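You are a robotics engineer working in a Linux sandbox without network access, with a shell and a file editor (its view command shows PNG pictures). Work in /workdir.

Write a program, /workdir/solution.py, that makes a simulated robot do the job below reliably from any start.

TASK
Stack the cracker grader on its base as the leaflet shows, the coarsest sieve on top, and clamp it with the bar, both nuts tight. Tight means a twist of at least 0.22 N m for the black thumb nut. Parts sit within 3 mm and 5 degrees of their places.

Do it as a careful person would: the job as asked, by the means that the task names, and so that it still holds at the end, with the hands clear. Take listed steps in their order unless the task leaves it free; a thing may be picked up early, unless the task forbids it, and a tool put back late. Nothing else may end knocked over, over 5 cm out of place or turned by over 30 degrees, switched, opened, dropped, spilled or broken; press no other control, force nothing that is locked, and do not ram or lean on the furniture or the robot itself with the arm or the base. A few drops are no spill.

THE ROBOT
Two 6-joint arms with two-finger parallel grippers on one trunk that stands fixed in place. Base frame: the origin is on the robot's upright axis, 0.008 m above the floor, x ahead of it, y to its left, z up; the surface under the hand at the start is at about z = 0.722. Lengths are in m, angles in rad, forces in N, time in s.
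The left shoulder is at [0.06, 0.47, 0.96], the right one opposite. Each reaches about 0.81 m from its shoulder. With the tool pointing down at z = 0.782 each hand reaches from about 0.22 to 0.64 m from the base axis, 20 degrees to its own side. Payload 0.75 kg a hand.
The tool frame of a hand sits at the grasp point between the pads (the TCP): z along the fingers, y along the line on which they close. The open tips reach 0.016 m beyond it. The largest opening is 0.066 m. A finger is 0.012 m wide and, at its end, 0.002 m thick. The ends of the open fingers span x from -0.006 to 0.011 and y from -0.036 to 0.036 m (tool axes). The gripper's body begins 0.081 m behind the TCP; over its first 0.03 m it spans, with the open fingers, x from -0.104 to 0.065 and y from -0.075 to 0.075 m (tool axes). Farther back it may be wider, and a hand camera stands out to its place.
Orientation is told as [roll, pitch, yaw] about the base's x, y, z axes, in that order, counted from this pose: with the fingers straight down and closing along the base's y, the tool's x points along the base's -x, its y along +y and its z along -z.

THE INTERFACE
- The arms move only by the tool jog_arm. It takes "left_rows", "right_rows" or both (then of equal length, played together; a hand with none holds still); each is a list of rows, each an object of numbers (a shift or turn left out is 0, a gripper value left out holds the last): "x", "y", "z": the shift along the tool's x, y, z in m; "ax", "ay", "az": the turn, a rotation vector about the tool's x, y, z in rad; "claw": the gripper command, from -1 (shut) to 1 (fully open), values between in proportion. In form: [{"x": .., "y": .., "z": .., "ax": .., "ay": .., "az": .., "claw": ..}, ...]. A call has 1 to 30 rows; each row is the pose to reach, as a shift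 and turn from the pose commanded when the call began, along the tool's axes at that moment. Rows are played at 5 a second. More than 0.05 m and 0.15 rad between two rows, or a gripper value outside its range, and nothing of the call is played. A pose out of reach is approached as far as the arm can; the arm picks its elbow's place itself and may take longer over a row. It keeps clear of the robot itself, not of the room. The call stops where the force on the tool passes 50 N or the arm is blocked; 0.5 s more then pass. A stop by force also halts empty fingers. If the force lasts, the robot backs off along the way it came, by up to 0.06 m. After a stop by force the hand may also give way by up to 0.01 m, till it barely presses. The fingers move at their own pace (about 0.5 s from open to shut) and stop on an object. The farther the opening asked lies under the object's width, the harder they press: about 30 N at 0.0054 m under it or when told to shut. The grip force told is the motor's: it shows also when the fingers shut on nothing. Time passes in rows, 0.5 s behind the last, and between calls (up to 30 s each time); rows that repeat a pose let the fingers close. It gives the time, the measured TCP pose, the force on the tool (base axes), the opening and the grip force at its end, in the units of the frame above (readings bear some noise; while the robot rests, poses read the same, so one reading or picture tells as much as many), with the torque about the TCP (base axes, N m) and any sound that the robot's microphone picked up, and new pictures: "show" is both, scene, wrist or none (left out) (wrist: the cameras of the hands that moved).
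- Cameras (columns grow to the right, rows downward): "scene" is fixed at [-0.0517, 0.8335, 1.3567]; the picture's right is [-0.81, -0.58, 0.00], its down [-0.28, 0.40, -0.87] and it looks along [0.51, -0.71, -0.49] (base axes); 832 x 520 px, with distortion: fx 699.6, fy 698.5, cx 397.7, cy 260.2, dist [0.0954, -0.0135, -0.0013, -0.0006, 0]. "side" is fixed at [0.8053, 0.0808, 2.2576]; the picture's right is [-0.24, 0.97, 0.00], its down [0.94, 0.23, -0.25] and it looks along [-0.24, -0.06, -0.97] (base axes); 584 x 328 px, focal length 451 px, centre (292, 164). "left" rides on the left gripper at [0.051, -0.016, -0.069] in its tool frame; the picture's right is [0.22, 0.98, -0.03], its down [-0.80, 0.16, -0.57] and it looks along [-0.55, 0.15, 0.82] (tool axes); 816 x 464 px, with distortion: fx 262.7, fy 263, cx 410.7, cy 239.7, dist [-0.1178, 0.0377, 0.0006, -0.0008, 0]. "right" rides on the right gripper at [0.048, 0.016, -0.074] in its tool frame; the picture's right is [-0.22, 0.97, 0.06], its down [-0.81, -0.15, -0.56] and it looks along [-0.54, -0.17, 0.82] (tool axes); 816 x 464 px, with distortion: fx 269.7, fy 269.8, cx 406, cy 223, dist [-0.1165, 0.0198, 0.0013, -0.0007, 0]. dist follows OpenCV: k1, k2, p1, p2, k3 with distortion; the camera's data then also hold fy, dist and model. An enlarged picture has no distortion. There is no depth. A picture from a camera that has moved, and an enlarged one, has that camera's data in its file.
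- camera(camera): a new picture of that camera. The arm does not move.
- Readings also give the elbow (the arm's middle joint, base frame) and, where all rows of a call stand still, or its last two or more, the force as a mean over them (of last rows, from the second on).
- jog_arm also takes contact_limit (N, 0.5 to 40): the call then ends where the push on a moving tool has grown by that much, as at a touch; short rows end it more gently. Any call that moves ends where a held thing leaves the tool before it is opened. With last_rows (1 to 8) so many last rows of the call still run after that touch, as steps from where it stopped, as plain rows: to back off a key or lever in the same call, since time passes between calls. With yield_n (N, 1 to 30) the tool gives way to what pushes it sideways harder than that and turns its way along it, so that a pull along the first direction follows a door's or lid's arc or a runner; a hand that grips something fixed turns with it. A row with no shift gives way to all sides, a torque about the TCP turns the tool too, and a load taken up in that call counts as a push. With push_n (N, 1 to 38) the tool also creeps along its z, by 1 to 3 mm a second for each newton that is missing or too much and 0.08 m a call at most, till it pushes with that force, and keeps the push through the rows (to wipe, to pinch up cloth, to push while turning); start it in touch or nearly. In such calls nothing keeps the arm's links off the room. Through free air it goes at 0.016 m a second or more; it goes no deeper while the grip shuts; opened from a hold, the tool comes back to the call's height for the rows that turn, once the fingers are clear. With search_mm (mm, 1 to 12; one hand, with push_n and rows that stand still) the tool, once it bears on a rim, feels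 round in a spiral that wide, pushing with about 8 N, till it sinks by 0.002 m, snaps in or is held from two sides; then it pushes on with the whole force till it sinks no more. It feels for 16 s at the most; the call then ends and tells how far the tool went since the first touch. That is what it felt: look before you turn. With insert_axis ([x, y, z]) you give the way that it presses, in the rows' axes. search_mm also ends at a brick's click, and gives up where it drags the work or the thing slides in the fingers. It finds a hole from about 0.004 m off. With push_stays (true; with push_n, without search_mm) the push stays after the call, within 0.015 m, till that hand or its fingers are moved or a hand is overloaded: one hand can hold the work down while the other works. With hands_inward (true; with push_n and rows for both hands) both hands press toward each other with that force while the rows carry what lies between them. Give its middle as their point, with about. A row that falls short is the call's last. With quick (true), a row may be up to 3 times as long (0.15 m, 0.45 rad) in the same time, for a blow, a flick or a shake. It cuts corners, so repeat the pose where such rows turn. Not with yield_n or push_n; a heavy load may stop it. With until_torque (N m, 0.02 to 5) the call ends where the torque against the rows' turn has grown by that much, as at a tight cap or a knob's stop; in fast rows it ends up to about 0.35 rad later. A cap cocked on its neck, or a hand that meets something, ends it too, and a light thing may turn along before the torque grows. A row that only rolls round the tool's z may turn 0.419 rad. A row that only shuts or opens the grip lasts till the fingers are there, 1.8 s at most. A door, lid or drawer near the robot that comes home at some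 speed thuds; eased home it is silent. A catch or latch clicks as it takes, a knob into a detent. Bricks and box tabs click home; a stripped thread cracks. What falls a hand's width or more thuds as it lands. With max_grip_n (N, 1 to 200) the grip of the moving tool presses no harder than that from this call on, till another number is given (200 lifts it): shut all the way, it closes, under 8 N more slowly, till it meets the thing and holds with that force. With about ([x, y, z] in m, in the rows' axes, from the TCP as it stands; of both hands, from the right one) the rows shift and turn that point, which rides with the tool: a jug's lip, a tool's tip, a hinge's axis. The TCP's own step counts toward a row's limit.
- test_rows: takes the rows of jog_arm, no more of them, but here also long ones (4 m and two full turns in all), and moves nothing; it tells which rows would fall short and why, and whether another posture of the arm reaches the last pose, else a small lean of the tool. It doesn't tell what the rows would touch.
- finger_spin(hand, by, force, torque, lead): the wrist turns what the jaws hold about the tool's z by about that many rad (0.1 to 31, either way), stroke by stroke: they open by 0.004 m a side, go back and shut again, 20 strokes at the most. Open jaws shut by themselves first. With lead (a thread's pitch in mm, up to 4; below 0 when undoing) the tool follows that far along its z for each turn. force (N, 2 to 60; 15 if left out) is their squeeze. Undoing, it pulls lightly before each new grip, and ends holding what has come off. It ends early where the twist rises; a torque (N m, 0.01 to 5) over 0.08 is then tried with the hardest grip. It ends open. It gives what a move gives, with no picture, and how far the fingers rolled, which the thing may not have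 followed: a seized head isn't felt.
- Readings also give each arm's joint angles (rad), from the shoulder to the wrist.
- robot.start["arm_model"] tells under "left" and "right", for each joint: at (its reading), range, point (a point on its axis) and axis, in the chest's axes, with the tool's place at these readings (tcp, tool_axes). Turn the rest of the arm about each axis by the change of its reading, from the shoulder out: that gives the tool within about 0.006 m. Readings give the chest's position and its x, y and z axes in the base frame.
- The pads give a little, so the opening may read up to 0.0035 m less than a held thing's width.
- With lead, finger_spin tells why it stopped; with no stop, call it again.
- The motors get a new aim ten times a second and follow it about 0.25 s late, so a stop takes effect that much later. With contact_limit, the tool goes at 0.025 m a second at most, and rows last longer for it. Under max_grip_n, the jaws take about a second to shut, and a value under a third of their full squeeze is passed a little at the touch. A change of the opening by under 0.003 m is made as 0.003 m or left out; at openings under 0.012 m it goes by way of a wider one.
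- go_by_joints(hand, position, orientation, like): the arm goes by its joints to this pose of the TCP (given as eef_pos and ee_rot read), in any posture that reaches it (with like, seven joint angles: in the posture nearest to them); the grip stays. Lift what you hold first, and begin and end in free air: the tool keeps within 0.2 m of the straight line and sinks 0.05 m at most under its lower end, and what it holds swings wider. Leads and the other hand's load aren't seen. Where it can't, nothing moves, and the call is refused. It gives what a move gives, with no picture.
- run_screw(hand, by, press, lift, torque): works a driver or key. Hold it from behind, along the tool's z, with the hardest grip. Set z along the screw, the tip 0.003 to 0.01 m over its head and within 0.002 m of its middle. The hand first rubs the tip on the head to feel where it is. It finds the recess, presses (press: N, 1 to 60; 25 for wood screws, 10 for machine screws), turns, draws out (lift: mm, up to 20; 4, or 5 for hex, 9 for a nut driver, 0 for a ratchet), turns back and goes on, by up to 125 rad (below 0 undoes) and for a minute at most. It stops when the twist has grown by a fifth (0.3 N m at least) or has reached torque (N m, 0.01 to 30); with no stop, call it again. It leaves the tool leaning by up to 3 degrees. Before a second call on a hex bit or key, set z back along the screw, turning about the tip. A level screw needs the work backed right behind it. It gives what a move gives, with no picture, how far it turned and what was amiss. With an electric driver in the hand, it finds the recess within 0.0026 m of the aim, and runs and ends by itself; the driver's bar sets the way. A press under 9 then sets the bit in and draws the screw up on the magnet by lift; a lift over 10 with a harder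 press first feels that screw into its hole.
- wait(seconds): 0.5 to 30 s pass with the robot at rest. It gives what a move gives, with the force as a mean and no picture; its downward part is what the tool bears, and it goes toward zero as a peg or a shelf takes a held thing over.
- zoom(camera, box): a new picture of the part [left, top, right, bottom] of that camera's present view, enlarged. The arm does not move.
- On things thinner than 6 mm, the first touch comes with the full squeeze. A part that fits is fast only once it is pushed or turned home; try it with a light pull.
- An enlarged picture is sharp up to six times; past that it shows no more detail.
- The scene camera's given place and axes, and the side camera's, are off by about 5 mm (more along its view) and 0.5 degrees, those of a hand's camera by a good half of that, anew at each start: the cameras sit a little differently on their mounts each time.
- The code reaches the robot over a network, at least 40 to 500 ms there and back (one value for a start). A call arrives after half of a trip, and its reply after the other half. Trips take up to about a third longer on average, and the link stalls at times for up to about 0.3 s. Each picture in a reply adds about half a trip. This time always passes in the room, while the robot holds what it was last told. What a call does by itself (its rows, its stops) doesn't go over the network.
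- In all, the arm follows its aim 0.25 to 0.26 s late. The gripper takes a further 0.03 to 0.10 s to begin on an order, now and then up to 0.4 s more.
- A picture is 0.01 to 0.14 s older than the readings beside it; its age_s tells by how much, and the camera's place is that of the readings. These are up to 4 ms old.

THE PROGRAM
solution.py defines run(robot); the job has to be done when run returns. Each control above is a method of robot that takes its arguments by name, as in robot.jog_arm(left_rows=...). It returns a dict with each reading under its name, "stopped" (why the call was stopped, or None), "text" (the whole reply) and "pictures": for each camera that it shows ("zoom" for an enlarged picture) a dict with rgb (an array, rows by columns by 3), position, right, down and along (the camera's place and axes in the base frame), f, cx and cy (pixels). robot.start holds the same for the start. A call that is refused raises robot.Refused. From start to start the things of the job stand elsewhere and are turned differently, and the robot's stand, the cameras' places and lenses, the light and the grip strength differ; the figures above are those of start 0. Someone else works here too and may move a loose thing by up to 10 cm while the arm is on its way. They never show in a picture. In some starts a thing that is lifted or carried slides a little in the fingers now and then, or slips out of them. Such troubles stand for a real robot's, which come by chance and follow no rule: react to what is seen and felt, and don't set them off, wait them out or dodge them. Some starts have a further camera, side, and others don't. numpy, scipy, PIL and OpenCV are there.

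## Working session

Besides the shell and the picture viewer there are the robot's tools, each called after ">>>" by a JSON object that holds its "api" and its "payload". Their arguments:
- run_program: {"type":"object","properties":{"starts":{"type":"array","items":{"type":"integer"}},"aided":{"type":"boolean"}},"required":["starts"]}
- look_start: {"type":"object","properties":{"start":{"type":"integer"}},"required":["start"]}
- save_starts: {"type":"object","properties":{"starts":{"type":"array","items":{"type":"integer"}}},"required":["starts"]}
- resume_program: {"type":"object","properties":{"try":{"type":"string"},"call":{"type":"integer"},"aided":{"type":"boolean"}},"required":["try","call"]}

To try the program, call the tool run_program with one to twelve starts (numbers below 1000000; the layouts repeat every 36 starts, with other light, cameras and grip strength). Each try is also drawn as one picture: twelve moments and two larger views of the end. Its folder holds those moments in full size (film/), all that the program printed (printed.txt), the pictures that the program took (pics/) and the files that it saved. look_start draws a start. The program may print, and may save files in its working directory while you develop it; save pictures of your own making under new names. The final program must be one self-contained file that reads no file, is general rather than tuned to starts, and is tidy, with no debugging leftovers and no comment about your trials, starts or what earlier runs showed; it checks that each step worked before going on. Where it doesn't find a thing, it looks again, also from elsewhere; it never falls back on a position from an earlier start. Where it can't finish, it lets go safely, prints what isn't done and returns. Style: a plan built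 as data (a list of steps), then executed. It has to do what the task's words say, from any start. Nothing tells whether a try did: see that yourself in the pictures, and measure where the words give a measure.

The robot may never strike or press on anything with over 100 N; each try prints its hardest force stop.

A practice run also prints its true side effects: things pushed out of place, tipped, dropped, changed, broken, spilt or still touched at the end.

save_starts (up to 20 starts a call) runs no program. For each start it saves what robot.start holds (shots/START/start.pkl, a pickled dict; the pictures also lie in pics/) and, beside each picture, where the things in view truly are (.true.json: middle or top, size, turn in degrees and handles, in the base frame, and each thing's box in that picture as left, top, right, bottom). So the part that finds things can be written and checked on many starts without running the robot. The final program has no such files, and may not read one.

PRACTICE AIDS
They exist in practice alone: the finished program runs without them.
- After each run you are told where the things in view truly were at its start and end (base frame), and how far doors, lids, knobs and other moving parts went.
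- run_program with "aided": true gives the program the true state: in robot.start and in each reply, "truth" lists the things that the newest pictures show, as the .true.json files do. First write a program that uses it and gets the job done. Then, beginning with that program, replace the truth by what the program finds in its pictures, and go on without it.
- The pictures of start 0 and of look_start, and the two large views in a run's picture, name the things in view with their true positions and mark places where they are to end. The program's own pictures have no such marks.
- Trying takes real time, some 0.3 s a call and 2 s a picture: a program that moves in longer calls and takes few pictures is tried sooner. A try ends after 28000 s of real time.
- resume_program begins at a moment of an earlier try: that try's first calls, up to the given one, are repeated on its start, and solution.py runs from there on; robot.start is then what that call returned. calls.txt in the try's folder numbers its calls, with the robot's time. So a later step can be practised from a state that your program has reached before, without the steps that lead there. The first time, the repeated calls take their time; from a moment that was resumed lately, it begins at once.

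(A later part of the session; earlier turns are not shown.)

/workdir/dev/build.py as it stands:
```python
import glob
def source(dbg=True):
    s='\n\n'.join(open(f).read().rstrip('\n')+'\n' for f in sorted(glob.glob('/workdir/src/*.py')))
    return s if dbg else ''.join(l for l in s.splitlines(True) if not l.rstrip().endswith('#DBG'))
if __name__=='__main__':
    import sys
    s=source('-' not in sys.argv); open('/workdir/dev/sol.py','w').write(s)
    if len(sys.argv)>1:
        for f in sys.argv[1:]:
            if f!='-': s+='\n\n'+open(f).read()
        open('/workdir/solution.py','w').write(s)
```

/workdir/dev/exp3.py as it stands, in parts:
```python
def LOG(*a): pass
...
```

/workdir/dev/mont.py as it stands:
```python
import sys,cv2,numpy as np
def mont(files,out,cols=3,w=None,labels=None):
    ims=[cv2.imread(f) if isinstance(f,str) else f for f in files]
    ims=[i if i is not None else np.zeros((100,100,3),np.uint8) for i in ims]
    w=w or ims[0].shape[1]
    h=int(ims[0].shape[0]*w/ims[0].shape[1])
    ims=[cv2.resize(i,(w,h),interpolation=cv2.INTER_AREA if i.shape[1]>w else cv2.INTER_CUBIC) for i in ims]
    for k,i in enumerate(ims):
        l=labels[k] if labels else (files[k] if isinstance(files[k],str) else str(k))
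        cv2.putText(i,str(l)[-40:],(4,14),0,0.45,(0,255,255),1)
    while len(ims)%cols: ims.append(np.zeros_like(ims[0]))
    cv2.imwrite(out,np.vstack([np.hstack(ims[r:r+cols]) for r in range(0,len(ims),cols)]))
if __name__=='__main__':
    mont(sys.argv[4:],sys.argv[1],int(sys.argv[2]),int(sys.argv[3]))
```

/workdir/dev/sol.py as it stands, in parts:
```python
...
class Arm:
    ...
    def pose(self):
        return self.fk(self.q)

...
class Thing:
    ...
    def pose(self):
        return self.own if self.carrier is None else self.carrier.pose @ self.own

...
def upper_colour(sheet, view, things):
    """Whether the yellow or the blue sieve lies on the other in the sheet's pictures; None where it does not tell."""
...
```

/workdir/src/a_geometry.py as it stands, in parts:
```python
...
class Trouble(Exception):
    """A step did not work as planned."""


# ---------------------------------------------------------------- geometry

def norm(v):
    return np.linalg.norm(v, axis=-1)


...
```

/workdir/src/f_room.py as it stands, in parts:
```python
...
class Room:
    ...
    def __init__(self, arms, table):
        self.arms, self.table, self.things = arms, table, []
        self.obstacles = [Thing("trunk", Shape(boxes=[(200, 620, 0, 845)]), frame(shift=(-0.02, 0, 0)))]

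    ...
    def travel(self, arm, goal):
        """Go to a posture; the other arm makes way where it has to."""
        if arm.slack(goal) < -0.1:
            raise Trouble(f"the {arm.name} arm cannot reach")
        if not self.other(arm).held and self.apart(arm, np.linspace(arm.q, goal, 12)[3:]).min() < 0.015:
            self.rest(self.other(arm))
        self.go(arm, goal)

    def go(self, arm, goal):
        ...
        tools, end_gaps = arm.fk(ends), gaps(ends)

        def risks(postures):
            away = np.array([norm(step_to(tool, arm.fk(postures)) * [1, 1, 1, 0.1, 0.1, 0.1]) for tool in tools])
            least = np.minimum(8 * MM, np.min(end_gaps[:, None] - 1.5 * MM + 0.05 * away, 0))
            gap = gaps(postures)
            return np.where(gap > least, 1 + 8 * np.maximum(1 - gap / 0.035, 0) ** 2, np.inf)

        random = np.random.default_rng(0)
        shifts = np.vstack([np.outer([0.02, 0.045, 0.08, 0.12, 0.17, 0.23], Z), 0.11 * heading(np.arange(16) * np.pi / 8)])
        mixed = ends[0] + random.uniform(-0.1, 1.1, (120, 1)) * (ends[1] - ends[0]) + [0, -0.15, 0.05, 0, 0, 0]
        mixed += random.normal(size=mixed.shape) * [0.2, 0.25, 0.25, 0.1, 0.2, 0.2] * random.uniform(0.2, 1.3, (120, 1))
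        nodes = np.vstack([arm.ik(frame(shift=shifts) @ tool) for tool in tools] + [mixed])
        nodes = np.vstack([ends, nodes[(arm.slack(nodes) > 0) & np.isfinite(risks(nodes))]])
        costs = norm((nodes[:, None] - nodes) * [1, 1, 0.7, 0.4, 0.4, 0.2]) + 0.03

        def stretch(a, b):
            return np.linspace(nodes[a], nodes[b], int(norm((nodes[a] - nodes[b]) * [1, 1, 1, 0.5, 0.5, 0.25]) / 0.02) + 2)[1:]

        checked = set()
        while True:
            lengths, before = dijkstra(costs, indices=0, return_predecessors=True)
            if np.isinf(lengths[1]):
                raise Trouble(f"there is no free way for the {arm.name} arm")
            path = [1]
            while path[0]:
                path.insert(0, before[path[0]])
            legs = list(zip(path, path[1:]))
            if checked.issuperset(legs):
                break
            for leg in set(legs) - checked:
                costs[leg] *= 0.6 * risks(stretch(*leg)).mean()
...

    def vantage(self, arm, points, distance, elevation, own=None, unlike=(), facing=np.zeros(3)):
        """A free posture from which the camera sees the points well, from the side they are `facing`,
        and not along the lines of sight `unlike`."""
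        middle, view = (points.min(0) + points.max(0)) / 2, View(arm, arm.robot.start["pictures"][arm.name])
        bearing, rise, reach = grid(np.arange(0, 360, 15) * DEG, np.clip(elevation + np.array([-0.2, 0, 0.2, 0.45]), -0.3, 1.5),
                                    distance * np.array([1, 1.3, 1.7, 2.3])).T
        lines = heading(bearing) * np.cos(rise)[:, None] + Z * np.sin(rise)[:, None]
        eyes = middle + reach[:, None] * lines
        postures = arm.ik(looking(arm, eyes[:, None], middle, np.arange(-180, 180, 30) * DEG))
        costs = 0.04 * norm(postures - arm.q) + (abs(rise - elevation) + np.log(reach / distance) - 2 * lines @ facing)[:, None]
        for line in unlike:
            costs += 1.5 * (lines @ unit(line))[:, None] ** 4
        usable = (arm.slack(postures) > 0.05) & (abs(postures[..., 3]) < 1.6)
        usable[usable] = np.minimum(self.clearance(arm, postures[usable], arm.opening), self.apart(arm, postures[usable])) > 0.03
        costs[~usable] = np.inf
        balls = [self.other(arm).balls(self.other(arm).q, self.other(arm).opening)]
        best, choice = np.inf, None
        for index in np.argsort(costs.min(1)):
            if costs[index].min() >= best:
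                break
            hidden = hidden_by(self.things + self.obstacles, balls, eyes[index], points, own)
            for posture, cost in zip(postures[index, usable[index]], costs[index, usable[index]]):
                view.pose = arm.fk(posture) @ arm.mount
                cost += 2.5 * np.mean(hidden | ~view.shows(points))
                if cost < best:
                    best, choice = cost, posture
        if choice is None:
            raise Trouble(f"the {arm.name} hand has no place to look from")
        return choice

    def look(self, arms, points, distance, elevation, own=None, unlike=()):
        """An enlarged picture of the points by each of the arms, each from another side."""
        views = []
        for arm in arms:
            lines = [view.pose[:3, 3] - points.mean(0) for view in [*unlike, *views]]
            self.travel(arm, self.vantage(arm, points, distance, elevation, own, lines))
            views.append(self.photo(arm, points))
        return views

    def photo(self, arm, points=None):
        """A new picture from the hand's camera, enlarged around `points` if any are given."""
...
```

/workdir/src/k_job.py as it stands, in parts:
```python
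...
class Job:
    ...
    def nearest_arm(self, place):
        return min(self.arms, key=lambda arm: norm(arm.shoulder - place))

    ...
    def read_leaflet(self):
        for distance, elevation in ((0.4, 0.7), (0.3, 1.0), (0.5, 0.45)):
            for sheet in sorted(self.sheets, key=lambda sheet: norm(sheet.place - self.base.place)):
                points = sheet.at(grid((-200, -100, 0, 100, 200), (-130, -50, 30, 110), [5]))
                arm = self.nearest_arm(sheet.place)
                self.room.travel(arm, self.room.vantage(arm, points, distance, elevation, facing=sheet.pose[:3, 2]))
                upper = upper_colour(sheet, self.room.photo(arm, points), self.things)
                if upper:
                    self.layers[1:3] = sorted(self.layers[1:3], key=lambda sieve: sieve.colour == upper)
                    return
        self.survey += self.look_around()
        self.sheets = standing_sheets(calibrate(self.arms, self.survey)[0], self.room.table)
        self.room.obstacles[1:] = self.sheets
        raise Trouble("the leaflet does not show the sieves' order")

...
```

```bash
cd /workdir && python3 - <<'EOF'
p='src/f_room.py'; s=open(p).read()
s=s.replace('''        self.arms, self.table, self.things = arms, table, []
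''','''        self.arms, self.table, self.things, self.random = arms, table, [], np.random.default_rng(0)
''')
s=s.replace('''        random = np.random.default_rng(0)
        shifts =''','''        random = self.random
        shifts =''')
s=s.replace('''    def vantage(self, arm, points, distance, elevation, own=None, unlike=(), facing=np.zeros(3)):
        """A free posture from which the camera sees the points well, from the side they are `facing`,
        and not along the lines of sight `unlike`."""''','''    def vantage(self, arm, points, distance, elevation, own, unlike, facing, reluctance):
        """A free posture from which the camera sees the points well, from the side they are `facing`, and not
        along the lines of sight `unlike`; the greater the `reluctance`, the nearer to the present one."""''')
s=s.replace('''        costs = 0.04 * norm(postures - arm.q) + (abs(rise - elevation) + np.log(reach / distance) - 2 * lines @ facing)[:, None]
''','''        costs = reluctance * norm(postures - arm.q)
        costs += (abs(rise - elevation) + np.log(reach / distance) - 2 * lines @ facing)[:, None]
''')
s=s.replace('''    def look(self, arms, points, distance, elevation, own=None, unlike=()):
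        """An enlarged picture of the points by each of the arms, each from another side."""
        views = []
        for arm in arms:
            lines = [view.pose[:3, 3] - points.mean(0) for view in [*unlike, *views]]
            self.travel(arm, self.vantage(arm, points, distance, elevation, own, lines))
            views.append(self.photo(arm, points))
''','''    def look(self, arms, points, distance, elevation, own=None, unlike=(), facing=np.zeros(3)):
        """An enlarged picture of the points by each of the arms, each from another side, as far as it gets there."""
        views = []
        for arm in arms:
            lines = [view.pose[:3, 3] - points.mean(0) for view in [*unlike, *views]]
            for reluctance in (0.04, 0.2, 0.6, 2):
                with contextlib.suppress(NoWay):
                    self.travel(arm, self.vantage(arm, points, distance, elevation, own, lines, facing, reluctance))
                    break
                LOG('no way to look',arm.name,reluctance)#DBG
            views.append(self.photo(arm, points))
''')
s=s.replace('raise Trouble(f"there is no free way','raise NoWay(f"there is no free way').replace('raise Trouble(f"the {arm.name} hand has no place','raise NoWay(f"the {arm.name} hand has no place')
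open(p,'w').write(s)
p='src/a_geometry.py'; s=open(p).read()
s=s.replace('''    """A step did not work as planned."""
''','''    """A step did not work as planned."""


class NoWay(Trouble):
    """No safe movement was found, so none was made."""
''')
open(p,'w').write(s)
p='src/k_job.py'; s=open(p).read()
s=s.replace('''                arm = self.nearest_arm(sheet.place)
                self.room.travel(arm, self.room.vantage(arm, points, distance, elevation, facing=sheet.pose[:3, 2]))
                upper = upper_colour(sheet, self.room.photo(arm, points), self.things)
                if upper:
''','''                view, = self.room.look([self.nearest_arm(sheet.place)], points, distance, elevation, facing=sheet.pose[:3, 2])
                if upper := upper_colour(sheet, view, self.things):
''')
open(p,'w').write(s)
EOF
grep -n "vantage" src/*.py dev/*.py | cut -c1-110 | head; dev/mk 036_start1803 13
```

```text
src/f_room.py:97:    def vantage(self, arm, points, distance, elevation, own, unlike, facing, reluctance):
src/f_room.py:135:                    self.travel(arm, self.vantage(arm, points, distance, elevation, own, lin
dev/sol.py:966:    def vantage(self, arm, points, distance, elevation, own=None, unlike=(), facing=np.zeros(3)
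dev/sol.py:1001:            self.travel(arm, self.vantage(arm, points, distance, elevation, own, lines))
dev/sol.py:1455:                self.room.travel(arm, self.room.vantage(arm, points, distance, elevation, faci
dev/tools_old.py:45:    room.travel(o,room.vantage(o,pts(t),0.2,0.45,t))
resume 036_start1803 call 442
```

```bash
cd /workdir && cat dev/dbg.py | cut -c1-200; echo "Room.random=np.random.default_rng(0)" >> dev/dbg.py; echo "Room.random=np.random.default_rng(0)" >> dev/off.py; dev/mk 036_start1803 13
```

```text
_R=[None]; _DN=[0]
def LOG(*a):
    r=_R[0]; s=' '.join(np.array2string(x,precision=1,separator=' ',sign='-') if isinstance(x,np.ndarray) and abs(x).max()>1.001 else str(x) for x in a)
    print(' ',r.n if r else 0,round(r.last['time']) if r else 0,' '.join(s.split()).replace('[ ','['))
def TRUE(t):
    r=_R[0]
    if not r or not r.truth: return ''
    key={'base':'grader base'}.get(t.name,t.name); c=[x for x in r.truth if key in x['name'] and 'yaw' in x]
    if not c: return 'T?'
    x=min(c,key=lambda x:norm(np.array(x['centre'])-t.place)); return 'T(%d %d %d y%d t%d%s)'%(*np.round(np.array(x['centre'])*1000),x['yaw'],x['tilt'],' s%.3f'%(sum(x['size'])/.556) if t.name=='base'
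def DRAW(views,movers,things):
    if len(views)>4: return
    _DN[0]+=1; ims=[cv2.resize(draw(v,movers,things),(816,460)) for v in views]
    cv2.imwrite(f'd{_R[0].n:04d}_{_DN[0]:03d}.jpg',np.hstack(ims),[1,85])
def _steps(job,robot,first):
    for i in range(first,len(PLAN)):
        print('STEP',i,PLAN[i].words,robot.n,round(robot.last['time']),'cpu',round(_time.process_time()))
        if i>=3:
            sv=job.survey; job.survey=[]; save(job,f'step{i}.pkl'); job.survey=sv
        if not carry_out(PLAN[i],job,robot): print('GAVE UP'); break
    else: print('DONE',robot.n,round(robot.last['time']))
    carry_out(WITHDRAWAL,job,robot)
RESUME=None
@harness
def run(robot):
    if RESUME:
        d=f'/workdir/runs/{RESUME[0]}/'; _R[0]=robot=Recorder(robot,_pk.load(open(d+'rec.pkl','rb'))); robot.n=RESUME[2]
        import os
        late=not os.path.exists(d+f'step{RESUME[1]}.pkl'); job=restore(d+f'step{RESUME[1]-late}.pkl',robot); job.__dict__.setdefault('grips_used',[])
        if late:
            for a in job.arms: a.take(robot._r.wait(seconds=.5)); a.aim_anew()
            job.nut_for[-POST].own[2,3]=NUT_ON_BAR*MM*job.base.scale; job.nut_gap(-POST)
        _steps(job,robot,RESUME[1])
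    else:
        _R[0]=robot=Recorder(robot); _steps(Job(robot),robot,0)
def NOTE(*a):
    with open('notes.pkl','ab') as f: _pk.dump((_R[0].n,)+a,f)
def _true(t):
    r=_R[0]; key={'base':'grader base'}.get(t.name,t.name); c=[x for x in r.truth or [] if key in x['name'] and 'yaw' in x and 'mailer' not in x['name']]
    return min(c,key=lambda x:norm(np.array(x['centre'])-t.place)) if c else None
def MISS(part,base,seat):
    p,b=_true(part),_true(base)
    if not(p and b): return ''
    s=sum(b['size'])/.556; h=heading(np.array(b['yaw']*DEG)); h=h*np.sign(h@base.pose[:3,0])
    return 'TM(%.0f %.0f %.1f t%d)'%(*((np.array(p['centre'])-b['centre'])*1000-h*seat.x*s-Z*(seat.z+part.shape.height*500-103)*s),p['tilt'])
def STACK(job):
    b=_true(job.base); o=''
    for t in job.layers+[job.bar]:
        if t.carrier is job.base:
            p=_true(t); o+=' %s(%.1f %.1f'%(t.name[0],*(job.base.pose[:2,:2]@t.own[:2,3]*1000))+('|%.0f %.0f)'%tuple((np.array(p['centre'])-b['centre'])[:2]*1000) if p and b else ')')
    return o
resume 036_start1803 call 442
```

>>> {"api": "resume_program", "payload": {"try": "036_start1803", "call": 442, "aided": true}}

```text
start 1803: the program ran to its end; ended at 1447 s after 130 calls; force stops 0; side effects: none; picture: runs/037_start1803/film.png
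truly, at the start (base frame, m): grader base middle [0.364, -0.101, 0.819], turned -5.0 degrees; crumb pan middle [0.501, 0.325, 0.748], turned -49.0 degrees; fine sieve middle [0.317, 0.313, 0.748], turned 147.0 degrees; medium sieve middle [0.406, 0.121, 0.748], turned -144.0 degrees; coarse sieve middle [0.501, -0.281, 0.748], turned 112.0 degrees; grader lid middle [0.577, -0.5, 0.744], turned 127.0 degrees; clamp bar middle [0.34, -0.334, 0.737], turned 94.0 degrees; black thumb nut middle [0.376, -0.252, 0.738], turned -144.0 degrees; black thumb nut middle [0.409, -0.398, 0.738], turned 132.0 degrees; grader parts board middle [0.418, 0.235, 0.728], turned -89.0 degrees; grader parts board middle [0.44, -0.352, 0.728], turned -89.0 degrees; brown mailer left lid wing middle [0.485, -0.562, 0.725], turned to 0.0 degrees (shut 90.0, open 0.0); brown mailer left back ear middle [0.411, -0.615, 0.725], turned to 0.0 degrees (shut 90.0, open 0.0); brown mailer left inner wall middle [0.306, -0.634, 0.725], turned to 0.0 degrees (shut 90.0, open 0.0); grader leaflet middle [0.755, 0.027, 0.857], turned -79.0 degrees; brown mailer left wall top middle [0.327, -0.654, 0.725], turned to 0.0 degrees (shut 90.0, open 0.0)
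truly, at the end (base frame, m): grader base middle [0.363, -0.101, 0.819], turned -5.0 degrees; crumb pan middle [0.364, -0.101, 0.782], turned 149.0 degrees; fine sieve middle [0.363, -0.1, 0.808], turned -18.0 degrees; medium sieve middle [0.363, -0.101, 0.834], turned 114.0 degrees; coarse sieve middle [0.363, -0.101, 0.86], turned 6.0 degrees; grader lid middle [0.364, -0.101, 0.882], turned 103.0 degrees; clamp bar middle [0.363, -0.101, 0.9], turned -5.0 degrees; black thumb nut middle [0.44, -0.108, 0.911], turned -45.0 degrees; black thumb nut middle [0.286, -0.094, 0.911], turned 43.0 degrees; brown mailer left inner wall middle [0.306, -0.634, 0.725], turned to 0.0 degrees (shut 90.0, open 0.0); brown mailer left back ear middle [0.411, -0.615, 0.725], turned to 0.0 degrees (shut 90.0, open 0.0); brown mailer left wall top middle [0.327, -0.654, 0.725], turned to 0.0 degrees (shut 90.0, open 0.0); brown mailer left lid wing middle [0.485, -0.562, 0.725], turned to 0.0 degrees (shut 90.0, open 0.0); brown mailer left outer wall middle [0.348, -0.675, 0.725], turned to 0.0 degrees (shut 90.0, open 0.0); grader parts board middle [0.44, -0.352, 0.728], turned -89.0 degrees; brown mailer left front ear middle [0.29, -0.739, 0.725], turned to -0.0 degrees (shut 90.0, open 0.0)
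truly, parts that move: brown mailer left lid wing turns from 90 (shut) to 0 (open) degrees: 0 at the start, 0 to 0 on the way, 0 at the end; brown mailer left back ear turns from 90 (shut) to 0 (open) degrees: 0 at the start, 0 to 0 on the way, 0 at the end; brown mailer left inner wall turns from 90 (shut) to 0 (open) degrees: 0 at the start, 0 to 0 on the way, 0 at the end; brown mailer left wall top turns from 90 (shut) to 0 (open) degrees: 0 at the start, 0 to 0 on the way, 0 at the end; brown mailer left outer wall turns from 90 (shut) to 0 (open) degrees: 0 at the start, 0 to 0 on the way, 0 at the end; brown mailer left front ear turns from 90 (shut) to 0 (open) degrees: -0 at the start, -0 to -0 on the way, -0 at the end; brown mailer back wall turns from 90 (shut) to 0 (open) degrees: -0 at the start, -0 to -0 on the way, -0 at the end; brown mailer lid turns from 90 (shut) to 0 (open) degrees: -0 at the start, -0 to -0 on the way, -0 at the end
```

```bash
cd /workdir && dev/lg 037_start1803 | grep -E "no way|Trouble|tightened"; f(){ dev/lg $1 | grep -B$3 "tightened $2" | grep -E "swing|twist" | sed -E 's/ T\([0-9 -]+ y([0-9-]+) t[0-9]+\) T\(([0-9 -]+) y([0-9-]+).*/ nut \1 base \3/; s/ \[.*\]//' | cut -d' ' -f4- ; echo; }; f 036_start1766 0.35 34;  f 036_start1876 0.36 26
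```

```text
 570 1434 tightened 0.43 gap 0.29 left 0.6 T(286 -94 911 y43 t0) T(363 -101 819 y-5 t0 s0.926)
swing 1.75 left 0.1 open 29.1 T 0.35 Fz 5.0 nut 103 base -147
swing 1.50 left 0.1 open 39.0 T -0.30 Fz 3.5 nut 103 base -147
swing 1.75 left 0.1 open 39.0 T 0.28 Fz -7.1 nut 103 base -147
twist 0.06
swing 0.00 left 0.1 open 39.0 T -0.19 Fz -5.0 nut 103 base -147
swing 0.22 left -0.2 open 28.6 T 0.10 Fz 9.2 nut 89 base -147
swing 0.45 left -0.4 open 28.6 T 0.07 Fz 8.5 nut 76 base -147
swing 0.67 left -0.6 open 28.6 T 0.04 Fz 4.4 nut 63 base -147
swing 0.90 left -0.8 open 28.6 T 0.14 Fz 8.3 nut 50 base -147
swing 1.12 left -1.1 open 28.6 T 0.16 Fz 6.7 nut 36 base -147
swing 1.34 left -1.3 open 28.6 T 0.24 Fz 6.4 nut 23 base -147
swing 1.57 left -1.5 open 28.6 T 0.31 Fz 5.1 nut 11 base -147
swing 1.32 left -1.5 open 39.5 T -0.25 Fz 2.2 nut 11 base -147
swing 1.57 left -1.5 open 39.5 T 0.22 Fz -5.7 nut 11 base -147
twist 0.08
swing 1.75 left -1.7 open 28.6 T 0.33 Fz 4.8 nut 1 base -147
swing 1.50 left -1.7 open 39.5 T -0.25 Fz 3.8 nut 1 base -147
swing 1.75 left -1.7 open 39.5 T 0.28 Fz -5.6 nut 1 base -147
twist 0.05
swing 0.00 left -1.7 open 39.5 T -0.17 Fz -4.0 nut 1 base -147
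swing 0.22 left -1.9 open 28.9 T 0.19 Fz 9.3 nut -12 base -147
swing 0.45 left -2.1 open 28.3 T 0.13 Fz 8.9 nut -19 base -147
swing 0.67 left -2.4 open 28.3 T 0.33 Fz 9.2 nut -28 base -147
swing 0.42 left -2.4 open 39.5 T -0.00 Fz -4.0 nut -28 base -147
swing 0.67 left -2.4 open 39.5 T -0.01 Fz 1.2 nut -28 base -147
twist 0.34
swing 0.79 left -2.5 open 28.6 T 0.40 Fz 12.6 nut -30 base -147
swing 0.54 left -2.5 open 39.5 T 0.01 Fz -4.9 nut -30 base -147
swing 0.79 left -2.5 open 39.5 T 0.06 Fz -4.2 nut -30 base -147
twist 0.35
swing 0.00 left -2.5 open 39.5 T -0.17 Fz -5.1 nut -30 base -147

swing 4.04 left 2.2 open 27.8 T 0.10 Fz 11.4 nut -116 base -122
swing 4.27 left 2.0 open 27.8 T 0.17 Fz 8.7 nut -128 base -123
swing 4.49 left 1.8 open 27.8 T 0.11 Fz 10.5 nut -141 base -123
swing 4.72 left 1.5 open 27.8 T 0.12 Fz 10.9 nut -154 base -123
swing 4.89 left 1.4 open 27.8 T 0.09 Fz 12.0 nut -163 base -123
swing 0.00 left 1.4 open 38.7 T -0.11 Fz 3.6 nut -163 base -123
swing 0.22 left 1.1 open 28.0 T 0.04 Fz 10.1 nut -176 base -122
swing 0.45 left 0.9 open 28.0 T -0.02 Fz 10.6 nut 171 base -122
swing 0.67 left 0.7 open 28.0 T 0.01 Fz 10.0 nut 158 base -122
swing 0.90 left 0.5 open 28.0 T 0.12 Fz 4.8 nut 146 base -122
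swing 1.12 left 0.2 open 28.0 T 0.08 Fz 7.0 nut 133 base -122
swing 1.34 left 0.0 open 28.0 T 0.13 Fz 3.7 nut 120 base -122
swing 1.57 left -0.2 open 28.0 T 0.05 Fz 5.7 nut 107 base -122
swing 1.79 left -0.4 open 28.0 T 0.15 Fz 5.6 nut 95 base -122
swing 2.02 left -0.7 open 28.0 T 0.31 Fz 5.3 nut 82 base -122
swing 1.77 left -0.7 open 39.0 T -0.13 Fz 1.5 nut 82 base -122
swing 2.02 left -0.7 open 39.0 T -0.01 Fz 1.1 nut 82 base -122
twist 0.32
swing 2.14 left -0.8 open 28.0 T 0.42 Fz 14.0 nut 76 base -122
swing 1.89 left -0.8 open 39.0 T -0.19 Fz 2.7 nut 76 base -122
swing 2.14 left -0.8 open 39.0 T 0.05 Fz -3.6 nut 76 base -122
twist 0.36
swing 0.00 left -0.8 open 39.0 T -0.06 Fz 0.8 nut 76 base -122
```

```bash
cd /workdir; cat src/b_arm.py | cut -c1-220
```

```text
# ---------------------------------------------------------------- the arms

# Corners of one finger: x, y beyond half of the opening, z (tool axes).
FINGER = MM * np.array([(-3, 0, 16), (10, 0, 16), (-3, 3, 16), (10, 3, 16), (-19, 20, -25), (21, 20, -25),
                        (-28, 8, -48), (28, 8, -48), (-28, 25, -48), (28, 25, -48),
                        (-22, 8, -80), (22, 8, -80), (-22, 28, -80), (22, 28, -80)])
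# Balls (x, y, z, radius) that fill one finger, and the rest of the hand.
FINGER_BALLS = MM * np.array([(-1, 1.5, 14, 2), (3.5, 1.5, 14, 2), (8, 1.5, 14, 2), (-1, 4.5, 7, 4), (8, 4.5, 7, 4),
                              (-4, 8, -3, 5.5), (8, 8, -3, 5.5), (-8, 11, -15, 7), (10, 11, -15, 7),
                              (-13, 14, -30, 9), (14, 14, -30, 9), (-18, 16, -48, 11), (18, 16, -48, 11),
                              (0, 16, -52, 11), (-11, 18, -68, 13), (11, 18, -68, 13)])
BODY_BALLS = MM * np.array([(x, y, -88, 17) for x in (-8, 8) for y in range(-64, 65, 16)]
                           + [(30, 0, -88, 20), (53, -10, -80, 19), (53, 10, -80, 19), (-14, 0, -118, 36),
                              (-55, 0, -128, 22), (-90, -10, -120, 27), (-90, 10, -120, 27),
                              (-14, 0, -160, 38), (0, 0, -200, 38)])
FINGERTIP = MM * np.array([3.5, 0, 16])
WIDEST = 0.066
FULL_SQUEEZE = 200
STIFFNESS = np.array([100, 230, 300, 80, 100, 18])


class Arm:
    """One arm: kinematics, calibration, and motion that makes up for its joints' friction.

    Postures are six angles: waist, upper arm from upright, elbow bend, and the wrist's roll, pitch
    and roll. `read` is the posture that the motors tell; the true one lies `offset` from it.
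    The fingers grip with `squeeze`, and the hand bears down with `press` (N).
    """

    def __init__(self, robot, name):
        start, model = robot.start, robot.start["arm_model"][name]
        self.robot, self.name = robot, name
        shoulder, elbow, wrist = np.array(model["point"])[[1, 3, 5]]
        self.shoulder, self.side = shoulder + start["chest position"], np.sign(shoulder[1])
        self.upper, self.fore, self.hand = norm(elbow - shoulder), norm(wrist - elbow), norm(model["tcp"] - wrist)
        crank = np.arccos((elbow - shoulder)[2] / self.upper) * np.sign((elbow - shoulder)[:2] @ (wrist - shoulder)[:2])
        self.limits = np.array(model["range"])[[0, 1, 3, 4, 5, 6]] + np.outer([0.1, 0.005, 0.1, 0.1, 0.1, 0.1], [1, -1])
        self.limits[1:3] += np.array([[1], [-1]]) * (crank - model["at"][1])
        self.limits[2, 0], self.limits[4, 0] = 0.38, 0.3
        self.offset, self.held, self.squeeze, self.press = np.zeros(6), None, FULL_SQUEEZE, 0
        self.take(start)
        self.aim = self.read.copy()
        self.way, self.lag_change = np.zeros(6), np.zeros((2, 6))
        self.told_mount = inv(self.fk(self.read)) @ told_camera_pose(start["pictures"][name])
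        self.mount = self.told_mount

    def fk(self, q, joints=False):
        q = np.asarray(q)
        waist = about(Z, q[..., 0])
        forearm = waist @ about(Y, q[..., 1] + q[..., 2])
        tool = forearm @ about(Z, q[..., 3]) @ about(Y, q[..., 4]) @ about(Z, q[..., 5])
        elbow = self.shoulder + self.upper * (waist @ about(Y, q[..., 1]))[..., 2]
        wrist = elbow + self.fore * forearm[..., 2]
        pose = frame(tool, wrist + self.hand * tool[..., 2])
        return (pose, elbow, wrist) if joints else pose

    def ik(self, pose):
        """The posture for a pose; beyond the arm's reach it is stretched out toward it."""
        d = pose[..., :3, 3] - self.hand * pose[..., :3, 2] - self.shoulder
        waist = np.arctan2(d[..., 1], d[..., 0])
        bend = np.arccos(np.clip((norm(d) ** 2 - self.upper ** 2 - self.fore ** 2) / (2 * self.upper * self.fore), -1, 1))
        lift = np.arctan2(norm(d[..., :2]), d[..., 2]) - np.arctan2(self.fore * np.sin(bend),
                                                                    self.upper + self.fore * np.cos(bend))
        m = about(Y, -lift - bend) @ about(Z, -waist) @ pose[..., :3, :3]
        return np.stack([waist, lift, bend, np.arctan2(m[..., 1, 2], m[..., 0, 2]),
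                         np.arccos(np.clip(m[..., 2, 2], -1, 1)), np.arctan2(m[..., 2, 1], -m[..., 2, 0])], -1)

    def slack(self, q):
        """How far a posture lies within the joints' limits."""
        read = q - self.offset
        return np.minimum(read - self.limits[:, 0], self.limits[:, 1] - read).min(-1)

    def jacobian(self, q, point=np.eye(4)):
        """How a frame that rides on the tool shifts and turns with each joint."""
        return step_to(self.fk(q) @ point, self.fk(q + 1e-5 * np.eye(6)) @ point).T / 1e-5

    def balls(self, q, opening):
        """Centres and radii of balls that fill the fingers, the hand and the forearm."""
        pose, elbow, wrist = self.fk(q, joints=True)
        finger = FINGER_BALLS + [0, opening / 2, 0, 0]
        local = np.vstack([finger, finger * [1, -1, 1, 1], BODY_BALLS])
        forearm = wrist[..., None, :] + np.linspace(0.12, 1, 8)[:, None] * (elbow - wrist)[..., None, :]
        return np.concatenate([carry(pose, local[:, :3]), forearm], -2), np.r_[local[:, 3], np.full(8, 0.04)]

    @property
    def q(self):
        return self.read + self.offset

    @property
    def pose(self):
        return self.fk(self.q)

    def take(self, reply):
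        turn = Rotation.from_euler("xyz", reply[self.name + "_ee_rot"]).as_matrix() @ FINGERS_DOWN
        self.read = self.ik(frame(turn, reply[self.name + "_eef_pos"]))
        self.opening = reply[self.name + "_grip_width"]
        self.reply = reply

    def hold(self, thing):
        """Note that the fingers hold this thing now, or nothing."""
        (thing or self.held).ride_on(thing and self)
        self.held = thing

    def aim_anew(self):
        """Command the present posture outright, so that the rows start from a known pose."""
        self.aim, self.way, self.press = self.read, np.zeros(6), 0
        aim = self.read + self.lag(self.read, 0)
        pose = self.fk(aim)
        angles = Rotation.from_matrix(pose[:3, :3] @ FINGERS_DOWN).as_euler("xyz")
        self.take(self.robot.go_by_joints(hand=self.name, position=pose[:3, 3].tolist(), orientation=angles.tolist(),
                                          like=list(self.reply[self.name + "_joint angles"])))
        self.aim = aim

    def lag(self, q, way):
        """How far the aim has to lead each joint while it turns that way."""
        lever = 0.6 * np.sin(q[1]) + 0.4 * np.sin(q[1] + q[2])
        rising = np.array([0.002, 0.018 - 0.012 * lever, 0.007, -0.002, 0.003, 0.005]) + self.lag_change[0]
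        falling = np.array([-0.002, -0.008 - 0.028 * lever, -0.007, -0.009, -0.005, -0.002]) + self.lag_change[1]
        return (rising + falling) / 2 + way * (rising - falling) / 2

    def send(self, aims, opening=None):
        """Play a list of aimed postures, each in as few rows as it needs."""
        aims = np.vstack([self.aim, aims])
        steps = step_to(self.fk(aims[:-1]), self.fk(aims[1:]))
        counts = np.maximum(norm(steps[:, :3]) / 0.045, norm(steps[:, 3:]) / 0.135).astype(int)
        aims = np.vstack([np.linspace(a, b, count + 2)[1:] for a, b, count in zip(aims, aims[1:], counts)])
        claw = {} if opening is None else {"claw": float(np.clip(2 * opening / WIDEST - 1, -1, 1))}
        for first in range(0, len(aims), 30):
            batch = np.array(aims[first:first + 30])
            steps = step_to(np.eye(4), inv(self.fk(self.aim)) @ self.fk(batch))
            rows = [dict(zip(("x", "y", "z", "ax", "ay", "az"), map(float, step)), **claw) for step in steps]
            self.take(self.robot.jog_arm(max_grip_n=self.squeeze, **{self.name + "_rows": rows}))
            self.aim = batch[-1]
            fell_short = "out of reach" in self.reply["text"] or abs(self.aim - self.read).max() > 0.15
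            if why := self.reply["stopped"] or fell_short and "it fell short":
                self.aim_anew()
                raise Trouble(f"the {self.name} arm stopped: {why}")

    def follow(self, postures, speed=1.0, learn=True, opening=None):
        """Go through true postures; `learn` when the way ends in free air, where the lag can be told."""
        corners = np.vstack([self.q, postures]) - self.offset
        fine = np.vstack([np.linspace(a, b, 12)[1:] for a, b in zip(corners, corners[1:])])
        fine = np.vstack([corners[0], fine])
        steps = step_to(self.fk(fine[:-1]), self.fk(fine[1:]))
        pace = np.max([norm(steps[:, :3]) / 0.026, norm(steps[:, 3:]) / 0.08, abs(np.diff(fine, axis=0)).max(1) / 0.1], 0)
        clock = np.r_[0, np.cumsum(pace / np.repeat(speed * np.ones(len(corners) - 1), 11) + 1e-9)]
        phase = np.linspace(0, 1, int(clock[-1]) + 2)[1:]
        ticks = clock[-1] * (phase - 0.35 * np.sin(2 * np.pi * phase) / (2 * np.pi))
        aims, last, run = [self.aim] * (opening is not None), corners[0], np.zeros(6)
        for q in np.array([np.interp(ticks, clock, column) for column in fine.T]).T:
            way = np.where(abs(q - last) > 3e-4, np.sign(q - last), self.way)
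            run = np.where(way == self.way, run, 0) + abs(q - last)
            self.way, last = way, q
            aims.append(q + self.lag(q, way) - self.press * self.jacobian(q)[2] / STIFFNESS)
        self.send(aims + aims[-1:] * (opening is None), opening)
        if learn:
            self.learn(run > 0.01)

    def learn(self, moved):
        """Correct the lag of the joints that have just moved from where they came to rest."""
        miss = np.clip(self.aim - self.read - self.lag(self.read, self.way), -0.01, 0.01) * moved
        self.lag_change += miss * np.where(np.array([[1], [-1]]) == self.way, 0.7, 0.5)
        self.lag_change = np.clip(self.lag_change, -0.03, 0.03)

    def glide(self, goal, speed=0.3, learn=True):
        """Take the tool to a pose in a straight line."""
        path = self.ik(nudged(self.pose, np.linspace(0, 1, 7)[1:, None] * step_to(self.pose, goal)))
        jump = abs(np.diff(np.vstack([self.q, path]), axis=0)).max()
        if self.slack(path).min() < min(self.slack(self.q), 0) - 0.1 or jump > 1:
            raise Trouble(f"the {self.name} arm cannot reach")
        self.follow(path, speed, learn)

    def back_off(self):
        """Draw the tool away upward, or more along its own axis where the arm is too stretched for that."""
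        goals = frame(shift=0.03 * unit(np.linspace(Z, -self.pose[:3, 2], 4))) @ self.pose
        self.glide(goals[np.minimum(self.slack(self.ik(goals)), 0).argmax()])

    def settle(self, goal, within, tries):
        """Bring the tool, or the thing that it holds, onto `goal` by small corrections; gives how far off it stays.

        The joints stick and slip, so each correction turns few of them, and rather not backward.
        """
        point, span = (self.held.own, max(0.7 * self.held.radius, 0.03)) if self.held else (np.eye(4), 0.03)
        weight = np.array([1, 1, 0.6, span, span, 0.01 if self.held and self.held.shape.round else span])
        for _ in range(tries):
            miss = step_to(self.pose @ point, goal) * weight
            if norm(miss) < within:
                break
            jacobian = self.jacobian(self.q, point) * weight[:, None]
            options, scatter = [], 0.12 * norm(jacobian.T)
            for used in grid(*[(0, 1)] * 6)[1:]:
                square = jacobian.T @ jacobian * np.outer(used, used) + np.diag(scatter ** 2)
                change = np.linalg.solve(square, miss @ jacobian * used)
                reverses = (change * self.way < 0) @ np.array([0.3, 1.5, 0.6, 0.3, 0.4, 0.1])
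                left = np.hypot(norm(miss - jacobian @ change), norm(scatter * change))
                options.append((left + (0.03 * used.sum() + 0.15 * reverses) * within, change))
            change = min(options, key=score_of)[1]
            way = np.where(change != 0, np.sign(change), self.way)
            across = np.maximum(way * (self.read + self.lag(self.read, way) - self.aim), 0) * way * (change != 0)
            before, self.way = self.read, way
            a0=self.aim#DBG
            self.send([self.aim + 0.85 * (change + across)])
            NOTE(self.name,before,a0,self.aim,self.read,change,self.lag(before,way),step_to(goal,self.pose@point))#DBG
            self.learn((self.read - before) * way > 0.0025)
        return norm(step_to(self.pose @ point, goal) * weight)

    def open_to(self, opening):
        self.send([self.aim], opening)

    def ease(self):
        """Stop pressing on whatever the tool touches."""
        self.way, self.press = np.zeros(6), 0
        self.send([self.read + self.lag(self.read, 0)])


def told_camera_pose(picture):
    u, _, v = np.linalg.svd(np.array([picture["right"], picture["down"], picture["along"]], float).T)
    return frame(u @ v, picture["position"])
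```

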